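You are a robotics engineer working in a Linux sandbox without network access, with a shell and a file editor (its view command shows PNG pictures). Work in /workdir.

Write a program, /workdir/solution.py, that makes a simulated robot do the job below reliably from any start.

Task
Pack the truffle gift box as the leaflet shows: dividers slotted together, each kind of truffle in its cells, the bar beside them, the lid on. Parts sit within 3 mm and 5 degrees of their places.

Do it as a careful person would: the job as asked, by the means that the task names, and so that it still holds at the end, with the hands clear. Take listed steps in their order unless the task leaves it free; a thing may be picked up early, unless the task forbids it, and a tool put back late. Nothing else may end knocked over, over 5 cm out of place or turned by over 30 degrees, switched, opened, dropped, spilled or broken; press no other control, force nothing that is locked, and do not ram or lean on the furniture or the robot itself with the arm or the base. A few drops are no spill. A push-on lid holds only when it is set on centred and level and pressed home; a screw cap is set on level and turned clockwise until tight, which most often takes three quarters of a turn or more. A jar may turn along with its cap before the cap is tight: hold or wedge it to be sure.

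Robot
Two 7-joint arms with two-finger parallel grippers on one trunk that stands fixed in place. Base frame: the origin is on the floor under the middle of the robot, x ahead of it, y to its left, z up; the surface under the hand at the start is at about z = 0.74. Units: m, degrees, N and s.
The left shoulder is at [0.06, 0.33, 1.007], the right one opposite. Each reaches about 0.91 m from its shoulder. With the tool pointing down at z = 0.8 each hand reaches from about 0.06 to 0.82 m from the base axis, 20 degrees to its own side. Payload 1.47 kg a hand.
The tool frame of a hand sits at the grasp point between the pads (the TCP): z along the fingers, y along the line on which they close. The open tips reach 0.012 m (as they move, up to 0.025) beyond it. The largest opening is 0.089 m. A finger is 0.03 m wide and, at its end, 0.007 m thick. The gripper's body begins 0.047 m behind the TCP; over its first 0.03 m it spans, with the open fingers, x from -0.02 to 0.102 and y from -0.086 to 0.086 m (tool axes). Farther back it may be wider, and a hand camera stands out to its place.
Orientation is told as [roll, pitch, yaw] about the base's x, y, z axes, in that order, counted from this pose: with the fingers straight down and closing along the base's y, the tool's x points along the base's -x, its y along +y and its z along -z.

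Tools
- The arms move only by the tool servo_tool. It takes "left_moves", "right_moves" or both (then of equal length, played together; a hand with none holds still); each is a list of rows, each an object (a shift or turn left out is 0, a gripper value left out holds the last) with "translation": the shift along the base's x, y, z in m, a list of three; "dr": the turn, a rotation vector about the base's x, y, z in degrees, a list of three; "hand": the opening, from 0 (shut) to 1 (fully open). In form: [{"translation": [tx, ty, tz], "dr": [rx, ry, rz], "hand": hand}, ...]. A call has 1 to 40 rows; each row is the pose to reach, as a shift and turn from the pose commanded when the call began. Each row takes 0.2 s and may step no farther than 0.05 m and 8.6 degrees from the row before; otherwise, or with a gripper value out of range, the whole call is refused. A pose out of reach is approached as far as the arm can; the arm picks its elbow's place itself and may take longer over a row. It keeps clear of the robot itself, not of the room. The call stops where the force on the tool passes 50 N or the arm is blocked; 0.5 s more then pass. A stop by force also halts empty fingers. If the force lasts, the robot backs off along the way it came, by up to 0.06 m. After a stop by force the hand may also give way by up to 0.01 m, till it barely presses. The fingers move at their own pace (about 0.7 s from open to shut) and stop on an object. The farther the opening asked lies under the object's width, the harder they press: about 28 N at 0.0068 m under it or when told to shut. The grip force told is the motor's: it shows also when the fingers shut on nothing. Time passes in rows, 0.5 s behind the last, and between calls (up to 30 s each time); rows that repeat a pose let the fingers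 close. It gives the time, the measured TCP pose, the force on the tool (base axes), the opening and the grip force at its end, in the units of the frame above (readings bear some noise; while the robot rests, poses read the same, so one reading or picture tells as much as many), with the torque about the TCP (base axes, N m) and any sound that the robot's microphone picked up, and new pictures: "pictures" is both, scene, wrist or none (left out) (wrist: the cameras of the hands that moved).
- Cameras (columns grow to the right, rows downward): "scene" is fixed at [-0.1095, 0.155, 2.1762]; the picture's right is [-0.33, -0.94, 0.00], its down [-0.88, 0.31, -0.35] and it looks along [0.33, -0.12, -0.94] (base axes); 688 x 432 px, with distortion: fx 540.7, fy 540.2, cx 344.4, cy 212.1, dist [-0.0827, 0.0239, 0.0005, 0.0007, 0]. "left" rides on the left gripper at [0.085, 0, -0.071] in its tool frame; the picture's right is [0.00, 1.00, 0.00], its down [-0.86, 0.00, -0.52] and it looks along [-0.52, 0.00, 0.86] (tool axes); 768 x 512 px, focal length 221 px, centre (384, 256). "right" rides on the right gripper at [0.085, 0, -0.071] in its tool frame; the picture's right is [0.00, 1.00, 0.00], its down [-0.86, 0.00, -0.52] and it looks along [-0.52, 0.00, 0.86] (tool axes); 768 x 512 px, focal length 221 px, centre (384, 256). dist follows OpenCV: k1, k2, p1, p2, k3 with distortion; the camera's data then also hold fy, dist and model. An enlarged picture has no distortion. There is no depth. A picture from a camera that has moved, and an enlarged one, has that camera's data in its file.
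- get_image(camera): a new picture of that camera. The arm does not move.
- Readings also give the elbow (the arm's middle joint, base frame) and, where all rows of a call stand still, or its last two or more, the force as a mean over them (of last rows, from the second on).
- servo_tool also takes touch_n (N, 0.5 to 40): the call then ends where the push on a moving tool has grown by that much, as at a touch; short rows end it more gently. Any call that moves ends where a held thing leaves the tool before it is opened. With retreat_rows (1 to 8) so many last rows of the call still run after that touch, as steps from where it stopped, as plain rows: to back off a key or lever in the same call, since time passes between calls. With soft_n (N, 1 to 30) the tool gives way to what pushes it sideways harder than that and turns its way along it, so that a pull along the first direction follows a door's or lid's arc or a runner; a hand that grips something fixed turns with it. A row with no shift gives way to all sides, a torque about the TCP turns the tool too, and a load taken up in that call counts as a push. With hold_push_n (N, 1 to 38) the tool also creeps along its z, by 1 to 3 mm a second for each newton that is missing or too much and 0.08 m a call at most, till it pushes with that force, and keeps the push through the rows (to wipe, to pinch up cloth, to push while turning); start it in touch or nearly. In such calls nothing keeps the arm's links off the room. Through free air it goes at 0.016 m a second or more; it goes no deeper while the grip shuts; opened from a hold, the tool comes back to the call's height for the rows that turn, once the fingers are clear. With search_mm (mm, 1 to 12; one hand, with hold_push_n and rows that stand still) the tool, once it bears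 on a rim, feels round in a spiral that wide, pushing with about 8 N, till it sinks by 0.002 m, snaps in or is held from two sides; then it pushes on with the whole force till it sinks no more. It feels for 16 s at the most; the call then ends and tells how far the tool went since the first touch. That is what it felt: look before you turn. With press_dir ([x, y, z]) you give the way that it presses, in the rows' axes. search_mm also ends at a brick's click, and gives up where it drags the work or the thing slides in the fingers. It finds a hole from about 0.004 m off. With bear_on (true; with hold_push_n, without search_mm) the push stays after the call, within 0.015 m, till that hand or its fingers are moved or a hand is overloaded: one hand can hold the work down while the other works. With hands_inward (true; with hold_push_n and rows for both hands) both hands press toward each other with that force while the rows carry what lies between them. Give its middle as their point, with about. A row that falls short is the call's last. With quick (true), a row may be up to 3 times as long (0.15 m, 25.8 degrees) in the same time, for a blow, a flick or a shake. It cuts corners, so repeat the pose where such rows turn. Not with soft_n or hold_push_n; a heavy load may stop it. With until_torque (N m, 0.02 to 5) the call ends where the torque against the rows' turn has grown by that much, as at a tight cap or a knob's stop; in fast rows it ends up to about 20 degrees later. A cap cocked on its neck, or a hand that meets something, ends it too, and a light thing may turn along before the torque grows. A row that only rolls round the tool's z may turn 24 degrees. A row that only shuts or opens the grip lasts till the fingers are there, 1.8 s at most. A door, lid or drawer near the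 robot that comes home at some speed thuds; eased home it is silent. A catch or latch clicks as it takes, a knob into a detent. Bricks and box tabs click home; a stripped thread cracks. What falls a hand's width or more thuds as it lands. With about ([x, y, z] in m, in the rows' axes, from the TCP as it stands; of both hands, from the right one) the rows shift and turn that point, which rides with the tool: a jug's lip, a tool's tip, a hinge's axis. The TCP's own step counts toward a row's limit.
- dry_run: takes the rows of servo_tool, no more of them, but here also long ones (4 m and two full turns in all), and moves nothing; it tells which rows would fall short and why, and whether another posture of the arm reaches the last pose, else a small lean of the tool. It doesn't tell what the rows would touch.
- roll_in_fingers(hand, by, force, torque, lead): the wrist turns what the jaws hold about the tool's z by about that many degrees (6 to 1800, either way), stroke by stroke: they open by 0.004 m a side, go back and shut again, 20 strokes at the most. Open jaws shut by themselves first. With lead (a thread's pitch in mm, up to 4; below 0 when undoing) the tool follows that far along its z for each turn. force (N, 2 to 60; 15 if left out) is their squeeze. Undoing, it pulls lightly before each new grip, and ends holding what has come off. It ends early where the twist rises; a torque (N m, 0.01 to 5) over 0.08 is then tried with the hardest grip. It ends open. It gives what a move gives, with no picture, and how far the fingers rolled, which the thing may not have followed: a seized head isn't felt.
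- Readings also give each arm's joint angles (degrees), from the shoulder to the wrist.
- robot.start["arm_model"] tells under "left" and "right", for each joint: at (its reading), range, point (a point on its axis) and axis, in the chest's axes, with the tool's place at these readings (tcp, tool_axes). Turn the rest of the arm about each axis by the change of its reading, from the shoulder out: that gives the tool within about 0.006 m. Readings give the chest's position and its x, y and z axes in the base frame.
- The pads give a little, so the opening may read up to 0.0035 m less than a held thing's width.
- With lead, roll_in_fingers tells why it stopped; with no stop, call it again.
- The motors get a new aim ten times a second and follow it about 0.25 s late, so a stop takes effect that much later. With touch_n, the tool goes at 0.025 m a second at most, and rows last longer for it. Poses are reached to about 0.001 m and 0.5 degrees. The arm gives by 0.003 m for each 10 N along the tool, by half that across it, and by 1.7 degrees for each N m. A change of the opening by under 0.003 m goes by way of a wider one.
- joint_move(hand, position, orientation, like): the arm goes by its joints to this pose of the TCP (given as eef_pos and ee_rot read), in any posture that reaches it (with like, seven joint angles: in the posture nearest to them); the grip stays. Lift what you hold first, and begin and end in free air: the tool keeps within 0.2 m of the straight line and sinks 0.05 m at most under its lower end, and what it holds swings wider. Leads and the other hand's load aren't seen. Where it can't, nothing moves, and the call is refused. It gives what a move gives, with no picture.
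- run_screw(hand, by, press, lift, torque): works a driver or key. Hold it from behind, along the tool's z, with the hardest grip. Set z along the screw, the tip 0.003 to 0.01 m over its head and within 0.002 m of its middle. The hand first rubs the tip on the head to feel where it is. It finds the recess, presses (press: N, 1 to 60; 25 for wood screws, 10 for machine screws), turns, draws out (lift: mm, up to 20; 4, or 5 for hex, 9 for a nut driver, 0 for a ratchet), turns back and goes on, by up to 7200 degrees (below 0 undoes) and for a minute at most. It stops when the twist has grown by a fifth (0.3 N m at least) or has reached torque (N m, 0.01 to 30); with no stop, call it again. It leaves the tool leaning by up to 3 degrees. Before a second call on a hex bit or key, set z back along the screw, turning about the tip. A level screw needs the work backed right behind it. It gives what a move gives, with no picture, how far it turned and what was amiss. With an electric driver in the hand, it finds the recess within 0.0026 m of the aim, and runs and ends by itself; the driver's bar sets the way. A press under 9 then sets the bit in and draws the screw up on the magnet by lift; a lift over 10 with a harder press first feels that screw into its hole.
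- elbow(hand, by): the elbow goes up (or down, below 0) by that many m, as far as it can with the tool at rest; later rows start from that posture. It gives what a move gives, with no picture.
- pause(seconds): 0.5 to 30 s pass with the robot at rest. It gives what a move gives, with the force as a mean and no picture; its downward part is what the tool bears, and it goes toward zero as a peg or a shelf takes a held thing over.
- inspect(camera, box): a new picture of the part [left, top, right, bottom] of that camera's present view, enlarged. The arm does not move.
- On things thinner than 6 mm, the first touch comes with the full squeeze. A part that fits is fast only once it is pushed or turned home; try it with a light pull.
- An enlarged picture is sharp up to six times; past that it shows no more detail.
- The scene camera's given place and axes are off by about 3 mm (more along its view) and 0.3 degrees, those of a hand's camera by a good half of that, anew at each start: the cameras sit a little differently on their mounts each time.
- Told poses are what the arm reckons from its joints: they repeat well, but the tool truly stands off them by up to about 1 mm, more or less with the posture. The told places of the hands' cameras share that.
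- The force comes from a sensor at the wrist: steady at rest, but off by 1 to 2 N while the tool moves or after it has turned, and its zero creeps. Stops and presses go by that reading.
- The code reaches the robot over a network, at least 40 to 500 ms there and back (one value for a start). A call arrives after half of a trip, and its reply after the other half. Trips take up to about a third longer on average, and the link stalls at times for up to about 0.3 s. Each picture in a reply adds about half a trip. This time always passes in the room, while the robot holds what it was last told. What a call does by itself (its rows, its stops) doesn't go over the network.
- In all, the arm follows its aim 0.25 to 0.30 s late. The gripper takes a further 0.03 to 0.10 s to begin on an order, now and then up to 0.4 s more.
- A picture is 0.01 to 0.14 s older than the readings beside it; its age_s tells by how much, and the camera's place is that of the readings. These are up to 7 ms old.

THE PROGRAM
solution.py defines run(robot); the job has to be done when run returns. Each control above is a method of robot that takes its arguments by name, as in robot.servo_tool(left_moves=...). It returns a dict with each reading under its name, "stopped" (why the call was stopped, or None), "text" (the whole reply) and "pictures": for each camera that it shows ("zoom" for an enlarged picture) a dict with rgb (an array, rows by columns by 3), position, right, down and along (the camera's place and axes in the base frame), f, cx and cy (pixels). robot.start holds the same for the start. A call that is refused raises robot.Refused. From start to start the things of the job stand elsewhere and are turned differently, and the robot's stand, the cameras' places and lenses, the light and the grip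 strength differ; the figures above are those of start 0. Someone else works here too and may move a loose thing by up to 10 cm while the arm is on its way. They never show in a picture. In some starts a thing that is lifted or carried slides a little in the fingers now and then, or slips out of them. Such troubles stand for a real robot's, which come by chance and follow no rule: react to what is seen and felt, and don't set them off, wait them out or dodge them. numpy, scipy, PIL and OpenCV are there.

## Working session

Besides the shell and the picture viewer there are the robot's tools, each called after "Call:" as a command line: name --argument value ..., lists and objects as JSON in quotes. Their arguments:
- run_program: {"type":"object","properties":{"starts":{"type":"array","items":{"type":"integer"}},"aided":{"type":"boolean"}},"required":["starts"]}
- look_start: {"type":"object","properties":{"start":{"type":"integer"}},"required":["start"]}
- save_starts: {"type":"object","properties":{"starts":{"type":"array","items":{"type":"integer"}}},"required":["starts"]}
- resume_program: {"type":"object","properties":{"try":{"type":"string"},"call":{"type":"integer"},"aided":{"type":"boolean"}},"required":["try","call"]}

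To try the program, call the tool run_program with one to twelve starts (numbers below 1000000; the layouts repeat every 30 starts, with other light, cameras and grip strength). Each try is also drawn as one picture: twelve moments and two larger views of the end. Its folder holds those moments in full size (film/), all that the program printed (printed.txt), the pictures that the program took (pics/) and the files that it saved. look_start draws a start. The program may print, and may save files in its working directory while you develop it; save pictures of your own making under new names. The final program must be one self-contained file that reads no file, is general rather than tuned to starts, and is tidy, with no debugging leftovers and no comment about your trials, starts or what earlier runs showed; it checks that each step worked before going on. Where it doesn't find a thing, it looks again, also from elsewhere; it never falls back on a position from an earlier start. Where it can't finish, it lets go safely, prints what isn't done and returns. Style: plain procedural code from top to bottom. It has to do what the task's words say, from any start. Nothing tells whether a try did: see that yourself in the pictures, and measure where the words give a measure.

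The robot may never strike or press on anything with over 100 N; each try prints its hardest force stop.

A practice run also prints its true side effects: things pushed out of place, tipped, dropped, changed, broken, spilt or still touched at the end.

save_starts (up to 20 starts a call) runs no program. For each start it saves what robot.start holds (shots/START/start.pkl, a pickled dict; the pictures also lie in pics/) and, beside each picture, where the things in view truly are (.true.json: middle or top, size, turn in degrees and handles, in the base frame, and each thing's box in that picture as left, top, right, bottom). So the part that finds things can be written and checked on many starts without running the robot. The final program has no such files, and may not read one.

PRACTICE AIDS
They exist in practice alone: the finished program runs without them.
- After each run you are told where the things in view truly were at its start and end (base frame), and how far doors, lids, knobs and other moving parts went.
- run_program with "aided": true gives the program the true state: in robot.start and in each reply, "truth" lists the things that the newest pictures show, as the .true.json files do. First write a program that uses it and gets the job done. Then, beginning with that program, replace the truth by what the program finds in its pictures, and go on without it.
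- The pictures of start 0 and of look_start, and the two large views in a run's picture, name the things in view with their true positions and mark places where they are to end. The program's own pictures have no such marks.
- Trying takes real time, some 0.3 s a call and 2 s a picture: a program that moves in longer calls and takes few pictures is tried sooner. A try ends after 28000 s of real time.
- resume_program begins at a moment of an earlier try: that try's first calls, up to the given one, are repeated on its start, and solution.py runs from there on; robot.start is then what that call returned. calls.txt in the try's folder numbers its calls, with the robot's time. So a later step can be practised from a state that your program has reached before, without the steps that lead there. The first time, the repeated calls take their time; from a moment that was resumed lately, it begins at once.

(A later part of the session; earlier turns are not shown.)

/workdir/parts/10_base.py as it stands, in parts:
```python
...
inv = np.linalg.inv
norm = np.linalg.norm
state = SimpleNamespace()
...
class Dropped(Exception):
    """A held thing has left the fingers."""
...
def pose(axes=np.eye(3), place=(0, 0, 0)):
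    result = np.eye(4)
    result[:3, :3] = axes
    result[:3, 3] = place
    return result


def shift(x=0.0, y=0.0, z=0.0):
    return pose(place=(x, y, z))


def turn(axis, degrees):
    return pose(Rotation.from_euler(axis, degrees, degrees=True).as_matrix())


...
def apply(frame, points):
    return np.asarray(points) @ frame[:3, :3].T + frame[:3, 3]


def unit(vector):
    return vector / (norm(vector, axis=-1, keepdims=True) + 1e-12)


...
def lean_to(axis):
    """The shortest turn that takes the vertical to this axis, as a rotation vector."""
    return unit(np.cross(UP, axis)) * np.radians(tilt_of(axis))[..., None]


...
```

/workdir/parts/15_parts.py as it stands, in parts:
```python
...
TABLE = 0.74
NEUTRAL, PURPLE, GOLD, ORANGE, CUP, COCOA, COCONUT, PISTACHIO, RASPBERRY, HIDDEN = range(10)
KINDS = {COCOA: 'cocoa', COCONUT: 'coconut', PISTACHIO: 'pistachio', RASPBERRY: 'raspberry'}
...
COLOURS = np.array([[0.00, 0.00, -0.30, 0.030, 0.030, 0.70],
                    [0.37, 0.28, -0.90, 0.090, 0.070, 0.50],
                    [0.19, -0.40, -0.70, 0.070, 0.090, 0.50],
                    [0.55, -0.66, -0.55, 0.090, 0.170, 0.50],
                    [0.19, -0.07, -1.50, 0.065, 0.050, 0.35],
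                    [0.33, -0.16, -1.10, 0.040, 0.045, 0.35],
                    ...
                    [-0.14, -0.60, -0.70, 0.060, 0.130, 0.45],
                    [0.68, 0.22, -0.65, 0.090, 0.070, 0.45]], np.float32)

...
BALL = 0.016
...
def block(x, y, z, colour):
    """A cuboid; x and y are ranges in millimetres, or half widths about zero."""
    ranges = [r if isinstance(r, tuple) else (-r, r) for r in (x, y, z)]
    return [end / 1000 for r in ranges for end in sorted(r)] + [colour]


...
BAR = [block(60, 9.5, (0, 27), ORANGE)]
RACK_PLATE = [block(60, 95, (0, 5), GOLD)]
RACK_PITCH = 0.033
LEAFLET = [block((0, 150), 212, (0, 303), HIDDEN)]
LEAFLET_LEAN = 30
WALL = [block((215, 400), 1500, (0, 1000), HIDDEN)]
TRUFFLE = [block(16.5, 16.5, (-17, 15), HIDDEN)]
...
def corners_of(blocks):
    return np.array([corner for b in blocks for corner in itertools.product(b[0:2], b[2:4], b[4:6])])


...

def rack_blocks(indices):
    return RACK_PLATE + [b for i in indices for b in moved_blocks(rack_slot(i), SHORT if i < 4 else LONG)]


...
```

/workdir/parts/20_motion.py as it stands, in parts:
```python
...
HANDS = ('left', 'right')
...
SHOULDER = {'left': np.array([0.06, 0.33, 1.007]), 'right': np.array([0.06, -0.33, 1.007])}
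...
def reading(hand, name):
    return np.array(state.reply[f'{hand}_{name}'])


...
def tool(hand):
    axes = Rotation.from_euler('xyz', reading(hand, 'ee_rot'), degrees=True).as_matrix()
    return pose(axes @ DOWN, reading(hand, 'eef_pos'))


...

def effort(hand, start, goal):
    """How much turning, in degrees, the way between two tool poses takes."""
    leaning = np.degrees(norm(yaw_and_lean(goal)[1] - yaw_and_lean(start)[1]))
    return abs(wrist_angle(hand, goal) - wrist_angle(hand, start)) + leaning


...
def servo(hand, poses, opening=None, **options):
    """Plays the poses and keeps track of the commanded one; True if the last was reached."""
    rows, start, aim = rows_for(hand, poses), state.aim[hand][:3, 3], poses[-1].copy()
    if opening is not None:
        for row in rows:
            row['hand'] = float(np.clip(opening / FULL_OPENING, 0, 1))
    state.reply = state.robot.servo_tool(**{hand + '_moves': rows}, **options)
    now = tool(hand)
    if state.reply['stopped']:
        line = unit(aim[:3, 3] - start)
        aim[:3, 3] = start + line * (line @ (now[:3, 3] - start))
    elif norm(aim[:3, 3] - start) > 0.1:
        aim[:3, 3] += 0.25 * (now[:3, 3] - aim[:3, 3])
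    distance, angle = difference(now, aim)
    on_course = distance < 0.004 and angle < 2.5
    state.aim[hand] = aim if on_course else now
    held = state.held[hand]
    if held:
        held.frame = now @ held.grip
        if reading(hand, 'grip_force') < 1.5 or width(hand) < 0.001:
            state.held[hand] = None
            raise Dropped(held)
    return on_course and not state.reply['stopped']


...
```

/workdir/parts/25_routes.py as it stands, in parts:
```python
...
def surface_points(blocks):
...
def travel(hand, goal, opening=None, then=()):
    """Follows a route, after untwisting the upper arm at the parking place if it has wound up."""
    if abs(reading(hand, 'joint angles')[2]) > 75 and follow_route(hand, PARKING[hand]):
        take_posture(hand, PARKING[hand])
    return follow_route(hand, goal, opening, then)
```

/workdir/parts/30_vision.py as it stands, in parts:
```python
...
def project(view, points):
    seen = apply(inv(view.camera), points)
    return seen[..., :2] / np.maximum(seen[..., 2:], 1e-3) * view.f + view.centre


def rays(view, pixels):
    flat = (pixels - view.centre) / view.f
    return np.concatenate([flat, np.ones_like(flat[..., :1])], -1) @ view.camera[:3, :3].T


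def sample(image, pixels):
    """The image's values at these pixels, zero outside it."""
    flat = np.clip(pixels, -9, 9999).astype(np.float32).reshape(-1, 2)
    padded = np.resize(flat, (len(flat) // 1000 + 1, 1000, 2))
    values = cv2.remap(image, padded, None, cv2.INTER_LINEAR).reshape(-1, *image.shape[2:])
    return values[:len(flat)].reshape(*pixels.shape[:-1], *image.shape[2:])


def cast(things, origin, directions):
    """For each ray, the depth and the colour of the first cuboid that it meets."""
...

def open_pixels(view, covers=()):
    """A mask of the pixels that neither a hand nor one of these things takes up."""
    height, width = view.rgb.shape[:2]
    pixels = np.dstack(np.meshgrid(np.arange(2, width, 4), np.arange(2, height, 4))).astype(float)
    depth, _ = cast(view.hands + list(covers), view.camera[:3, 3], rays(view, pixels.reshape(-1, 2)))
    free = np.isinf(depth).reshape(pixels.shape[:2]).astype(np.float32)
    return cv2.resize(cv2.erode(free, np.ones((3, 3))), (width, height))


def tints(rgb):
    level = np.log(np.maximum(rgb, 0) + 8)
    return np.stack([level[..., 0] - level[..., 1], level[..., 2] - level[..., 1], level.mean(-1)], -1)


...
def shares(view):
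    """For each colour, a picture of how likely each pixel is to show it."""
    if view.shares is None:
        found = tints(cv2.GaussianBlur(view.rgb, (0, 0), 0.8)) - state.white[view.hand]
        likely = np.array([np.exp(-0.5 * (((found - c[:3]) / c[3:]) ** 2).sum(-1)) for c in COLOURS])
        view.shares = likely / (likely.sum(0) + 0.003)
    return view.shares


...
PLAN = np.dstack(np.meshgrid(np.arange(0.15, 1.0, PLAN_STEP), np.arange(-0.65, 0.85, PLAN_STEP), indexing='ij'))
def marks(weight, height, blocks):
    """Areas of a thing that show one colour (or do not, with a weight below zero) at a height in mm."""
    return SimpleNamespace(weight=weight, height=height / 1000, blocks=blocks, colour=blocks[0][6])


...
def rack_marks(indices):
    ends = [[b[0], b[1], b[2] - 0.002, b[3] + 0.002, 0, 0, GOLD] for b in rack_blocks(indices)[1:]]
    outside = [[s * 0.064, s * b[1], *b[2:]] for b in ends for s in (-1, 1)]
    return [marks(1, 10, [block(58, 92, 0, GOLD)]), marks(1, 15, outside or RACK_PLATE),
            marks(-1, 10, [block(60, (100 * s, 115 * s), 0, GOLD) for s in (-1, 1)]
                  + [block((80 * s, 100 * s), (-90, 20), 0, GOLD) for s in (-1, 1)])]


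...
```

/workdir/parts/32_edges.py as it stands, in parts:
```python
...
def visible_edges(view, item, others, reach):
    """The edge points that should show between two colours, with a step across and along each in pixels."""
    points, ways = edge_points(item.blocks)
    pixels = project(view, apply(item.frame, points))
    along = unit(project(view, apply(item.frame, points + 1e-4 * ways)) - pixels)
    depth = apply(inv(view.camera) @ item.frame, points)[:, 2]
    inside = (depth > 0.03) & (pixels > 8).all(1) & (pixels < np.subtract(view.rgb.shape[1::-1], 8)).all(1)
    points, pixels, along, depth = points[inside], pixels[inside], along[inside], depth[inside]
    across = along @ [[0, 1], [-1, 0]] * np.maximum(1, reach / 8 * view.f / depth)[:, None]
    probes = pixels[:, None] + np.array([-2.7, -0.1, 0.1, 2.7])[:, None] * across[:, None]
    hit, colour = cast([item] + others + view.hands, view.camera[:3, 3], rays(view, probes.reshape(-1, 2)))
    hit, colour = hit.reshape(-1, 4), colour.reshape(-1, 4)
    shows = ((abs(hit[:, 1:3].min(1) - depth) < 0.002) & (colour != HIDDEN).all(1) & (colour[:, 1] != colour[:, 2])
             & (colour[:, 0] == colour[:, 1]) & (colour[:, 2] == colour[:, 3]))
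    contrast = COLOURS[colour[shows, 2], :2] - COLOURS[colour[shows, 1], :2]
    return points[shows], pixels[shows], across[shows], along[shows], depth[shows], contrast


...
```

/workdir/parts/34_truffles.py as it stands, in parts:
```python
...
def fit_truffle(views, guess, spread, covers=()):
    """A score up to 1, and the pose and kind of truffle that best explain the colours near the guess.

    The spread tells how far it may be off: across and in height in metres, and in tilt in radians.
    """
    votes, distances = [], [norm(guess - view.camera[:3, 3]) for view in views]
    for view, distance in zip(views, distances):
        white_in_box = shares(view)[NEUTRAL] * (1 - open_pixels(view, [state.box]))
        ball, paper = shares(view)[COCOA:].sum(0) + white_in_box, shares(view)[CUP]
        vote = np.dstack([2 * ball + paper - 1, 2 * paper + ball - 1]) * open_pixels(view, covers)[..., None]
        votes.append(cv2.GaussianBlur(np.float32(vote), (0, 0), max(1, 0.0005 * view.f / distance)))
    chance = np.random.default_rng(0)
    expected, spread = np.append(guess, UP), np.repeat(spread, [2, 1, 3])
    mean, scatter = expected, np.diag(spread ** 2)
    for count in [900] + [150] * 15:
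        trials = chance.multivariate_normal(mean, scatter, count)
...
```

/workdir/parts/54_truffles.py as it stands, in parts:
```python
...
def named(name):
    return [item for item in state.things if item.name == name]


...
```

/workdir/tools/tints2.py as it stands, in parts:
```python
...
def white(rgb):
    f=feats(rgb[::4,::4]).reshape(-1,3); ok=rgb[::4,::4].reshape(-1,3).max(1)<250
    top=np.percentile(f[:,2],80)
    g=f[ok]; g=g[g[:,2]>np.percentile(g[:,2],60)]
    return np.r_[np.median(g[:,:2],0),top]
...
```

View /workdir/view/a.png

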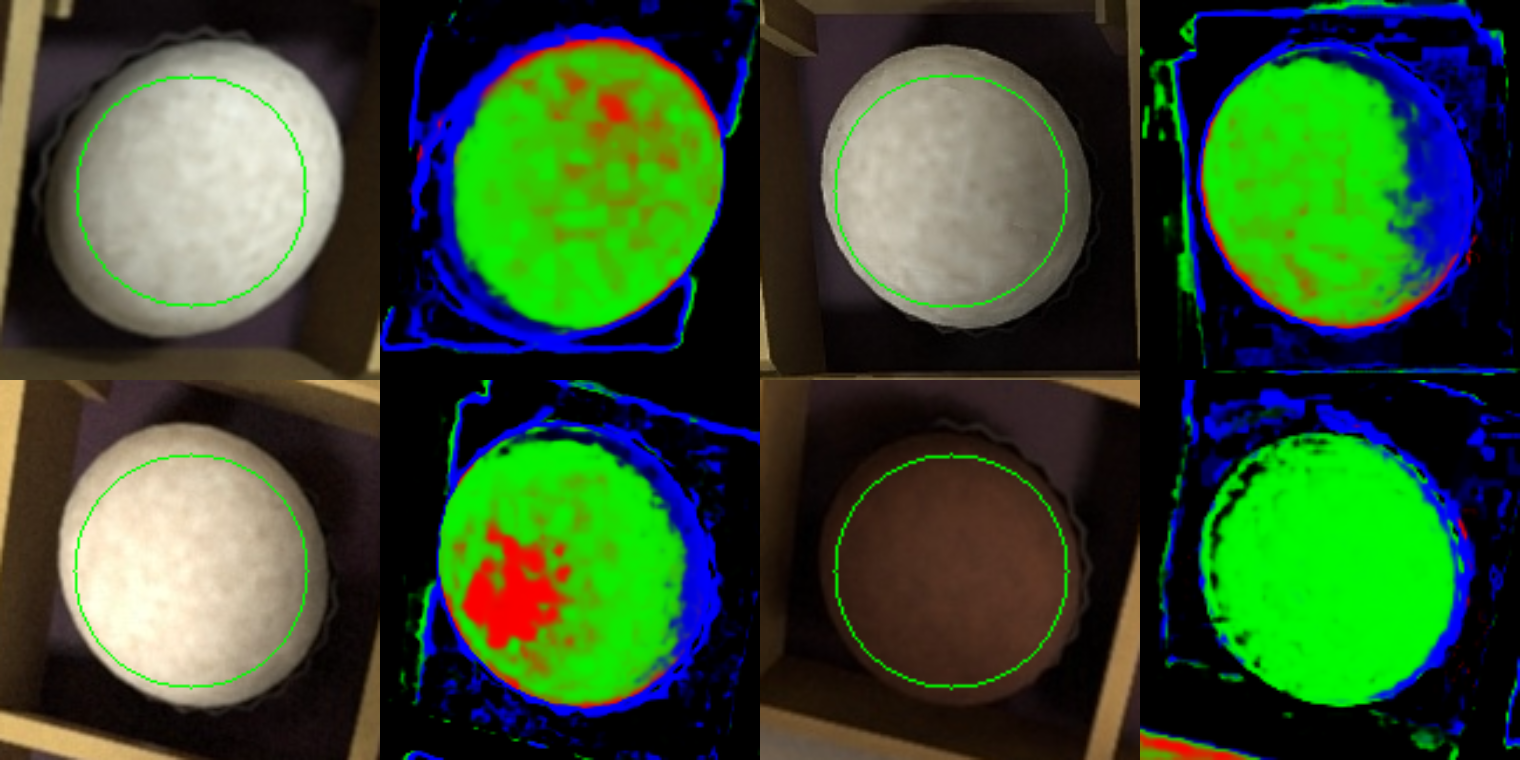

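```bash
cd /workdir && cp -r parts parts_v21 && python3 - <<'E'
import re
def sub(path, a, b):
    s=open(path).read(); assert s.count(a)==1,(path,a,s.count(a)); open(path,'w').write(s.replace(a,b))
P='parts/15_parts.py'
sub(P,"RASPBERRY, HIDDEN = range(10)","RASPBERRY, WOOD, HIDDEN = range(11)")
sub(P,"""                    [0.68, 0.22, -0.65, 0.090, 0.070, 0.45]], np.float32)""","""                    [0.68, 0.22, -0.65, 0.090, 0.070, 0.45],
                    [0.23, -0.34, -0.75, 0.030, 0.060, 0.40]], np.float32)
GOLD_HUE = 28""")
sub(P,"RACK_PLATE = [block(60, 95, (0, 5), GOLD)]\nRACK_PITCH = 0.033\n","""RACK_PITCH = 0.033
RACK = [block(60, 95, (0, 5), WOOD)] + [block((45 * s, 55 * s), (y - 6, y + 6), (5, 15), WOOD)
                                        for s in (-1, 1) for y in 1000 * RACK_PITCH * np.arange(-2.5, 3)]
""")
sub(P,"WALL = [block((215, 400), 1500, (0, 1000), HIDDEN)]","WALL = [block((0, 200), 1500, (0, 1000), HIDDEN)]\nWALL_BEHIND_LEAFLET = 0.203")
sub(P,"""def rack_blocks(indices):
    return RACK_PLATE + [b for""","""def racked(indices):
    return [b for""")
P='parts/20_motion.py'
sub(P,"""    held = state.held[hand]
    if held:
        held.frame = now @ held.grip
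        if reading(hand, 'grip_force') < 1.5 or width(hand) < 0.001:
            state.held[hand] = None
            raise Dropped(held)
""","""    for holder, held in state.held.items():
        if held:
            held.frame = tool(holder) @ held.grip
            if reading(holder, 'grip_force') < 1.5 or width(holder) < 0.001:
                state.held[holder] = None
                raise Dropped(held)
""")
sub(P,"""def effort(hand, start, goal):""","""def hand_for(place, preferred):
    \"\"\"The preferred hand if it reaches this place pointing down, else the nearer one.\"\"\"
    distances = {hand: norm((place - SHOULDER[hand])[:2]) for hand in HANDS}
    return preferred if distances[preferred] < 0.69 else min(distances, key=distances.get)


def effort(hand, start, goal):""")
P='parts/25_routes.py'
sub(P,"""    if abs(reading(hand, 'joint angles')[2]) > 75""","""    if state.watching == hand:
        state.watching = None
    if abs(reading(hand, 'joint angles')[2]) > 75""")
P='parts/30_vision.py'
sub(P,'''def open_pixels(view, covers=()):
    """A mask of the pixels that neither a hand nor one of these things takes up."""
    height, width = view.rgb.shape[:2]
    pixels = np.dstack(np.meshgrid(np.arange(2, width, 4), np.arange(2, height, 4))).astype(float)
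    depth, _ = cast(view.hands + list(covers), view.camera[:3, 3], rays(view, pixels.reshape(-1, 2)))
    free = np.isinf(depth).reshape(pixels.shape[:2]).astype(np.float32)
    return cv2.resize(cv2.erode(free, np.ones((3, 3))), (width, height))
''','''def covered(view, things, colours=range(PURPLE, HIDDEN + 1)):
    """A mask, a little too large, of the pixels in which these things should show one of these colours."""
    height, width = view.rgb.shape[:2]
    pixels = np.dstack(np.meshgrid(np.arange(2, width, 4), np.arange(2, height, 4))).astype(float)
    _, colour = cast(things, view.camera[:3, 3], rays(view, pixels.reshape(-1, 2)))
    mask = np.isin(colour, colours).reshape(pixels.shape[:2]).astype(np.float32)
    return cv2.resize(cv2.dilate(mask, np.ones((3, 3))), (width, height))


def open_pixels(view, covers=()):
    return 1 - covered(view, view.hands + list(covers))
''')
sub(P,'''    """For each colour, a picture of how likely each pixel is to show it."""''','''    """For each colour, a picture of how likely each pixel is to show it; wood counts as gold."""''')
sub(P,"for c in COLOURS])","for c in COLOURS[:WOOD]])")
sub(P,"for b in rack_blocks(indices)[1:]]","for b in racked(indices)]")
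sub(P,"marks(1, 15, outside or RACK_PLATE),","marks(1, 15, outside or [block(58, 92, 0, GOLD)]),")
P='parts/32_edges.py'
sub(P,"""    shows = ((abs(hit[:, 1:3].min(1) - depth) < 0.002) & (colour != HIDDEN).all(1) & (colour[:, 1] != colour[:, 2])
             & (colour[:, 0] == colour[:, 1]) & (colour[:, 2] == colour[:, 3]))
    contrast = COLOURS[colour[shows, 2], :2] - COLOURS[colour[shows, 1], :2]
    return points[shows], pixels[shows], across[shows], along[shows], depth[shows], contrast
""","""    contrast = COLOURS[colour[:, 2] % HIDDEN, :2] - COLOURS[colour[:, 1] % HIDDEN, :2]
    shows = ((abs(hit[:, 1:3].min(1) - depth) < 0.002) & (colour != HIDDEN).all(1) & (norm(contrast, axis=1) > 0.15)
             & (colour[:, 0] == colour[:, 1]) & (colour[:, 2] == colour[:, 3]))
    return points[shows], pixels[shows], across[shows], along[shows], depth[shows], contrast[shows]
""")
P='parts/34_truffles.py'
sub(P,"shares(view)[NEUTRAL] * (1 - open_pixels(view, [state.box]))","shares(view)[NEUTRAL] * covered(view, [state.box])")
open(P,'a').write('''

def ball_middle(view, guess):
    """The place near the guess, and at its height, round which a ball's outline shows the most contrast."""
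    angles = np.radians(np.arange(0, 360, 5))
    facing = Rotation.from_rotvec(lean_to(unit(view.camera[:3, 3] - guess)))
    outward = facing.apply(np.column_stack([np.cos(angles), np.sin(angles), 0 * angles]))
    places = guess + 0.000125 * np.mgrid[-20:21, -20:21, 0:1].reshape(3, -1).T
    image = tints(cv2.GaussianBlur(view.rgb, (0, 0), 1.2))
    inner, outer = (sample(image, project(view, places[:, None] + (BALL + step) * outward)) for step in (-0.0005, 0.0005))
    return places[np.sqrt(norm(inner - outer, axis=2)).sum(1).argmax()]
''')
E
cat > parts/36_fallen.py <<'E'


# ---------------------------------------------------------------- fallen things in pictures

def colour_votes(view, item):
    """1 where the thing's colour shows unaccounted for, 0 where other things account for it, -1 where it is absent."""
    others = [other for other in state.things if other is not item and other.name not in ('leaflet', 'wall')]
    seen = shares(view)[item.colour]
    if item.colour == GOLD:
        tint = tints(cv2.GaussianBlur(view.rgb, (0, 0), 1.2)) - state.white[view.hand]
        woody = np.degrees(np.arctan2(tint[..., 0], -tint[..., 1])) > GOLD_HUE
        seen = seen * (1 - woody * open_pixels(view, [state.box]))
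    votes = (seen * (2 - covered(view, others, [item.colour, HIDDEN])) - 1) * open_pixels(view, named('leaflet'))
    return cv2.GaussianBlur(np.float32(votes), (0, 0), 1.2)


def fit_colour(views, item):
    """Finds a thing that may lie any way by its colour; returns the shares of it that the views show, added up."""
    chance, corners = np.random.default_rng(0), corners_of(item.blocks)
    middle, size = (corners.min(0) + corners.max(0)) / 2, np.ptp(corners, axis=0)
    inner = [np.add(b, [0.0007, -0.0007] * 3 + [0]) for b in item.blocks if b[6] == item.colour]
    points = chance.permutation(surface_points(inner))[:150] - middle
    votes = [colour_votes(view, item) for view in views]
    layers = [np.dstack([PLAN, np.full(PLAN.shape[:2], TABLE + height)]) for height in np.arange(0.002, 0.05, 0.006)]
    seeds = np.vstack([layer[sum(sample(vote, project(view, layer)) for view, vote in zip(views, votes)) > 0.7]
                       for layer in layers])
    if not len(seeds):
        return 0
    rolls = 15 if item.name == 'lid' else 180
    turns = Rotation.from_euler('xyz', chance.uniform(-1, 1, (6000, 3)) * [rolls, 15, 180], degrees=True).as_matrix()
    places = chance.choice(seeds, 6000) - np.einsum('nij,nj->ni', turns, chance.choice(points, 6000))
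    for spread in np.geomspace(1, 0.02, 30):
        spots = points @ turns.transpose(0, 2, 1) + places[:, None]
        seen = np.array([sample(vote, project(view, spots)).mean(1) for view, vote in zip(views, votes)])
        sights = np.array([unit(places - view.camera[:3, 3]) for view in views])
        areas = abs(np.einsum('vni,nij->vnj', sights, turns)) @ unit(1 / size)
        sunk = np.maximum(0, TABLE - spots[..., 2].min(1))
        best = np.argsort(200 * sunk - (seen * areas).sum(0))[:150]
        score, item.frame = seen[:, best[0]].sum(), pose(turns[best[0]], places[best[0]]) @ shift(*-middle)
        parents = np.tile(best, 6)
        steps = chance.normal(0, spread, (len(parents), 6)) * [0.02, 0.006, 0.006, np.radians(rolls) / 6, 0.1, 0.1]
        steps[:len(best)] = 0
        places = places[parents] + np.einsum('nij,nj->ni', turns[parents], steps[:, :3])
        turns = turns[parents] @ Rotation.from_rotvec(steps[:, 3:]).as_matrix()
    return score


def turn_right_way(views, item):
    """Of the four ways in which a cuboid fills its outline, takes that in which its notches or letters show best."""
    half = shift(z=item.blocks[0][5] / 2)
    frames = [item.frame @ half @ flip @ inv(half) for flip in (np.eye(4), *(turn(axis, 180) for axis in 'xyz'))]
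    along = np.arange(-14, 15)[:, None, None] * [0.0005, 0, 0]
    contrasts = np.zeros((4, 13))
    for view, (i, frame) in itertools.product(views, enumerate(frames)):
        profile = sample(tints(cv2.GaussianBlur(view.rgb, (0, 0), 1.2)), project(view, apply(frame, item.signs + along)))
        steps = [norm(profile[8:21] - beside, axis=2) for beside in (profile[:13], profile[16:])]
        contrasts[i] += np.sqrt(np.minimum(*steps)).mean(1)
    item.frame = frames[contrasts.max(1).argmax()]
    return contrasts.max(1)
E
grep -n "def named" -A3 parts/54_truffles.py
```

```text
10:def named(name):
11-    return [item for item in state.things if item.name == name]
12-
13-
```

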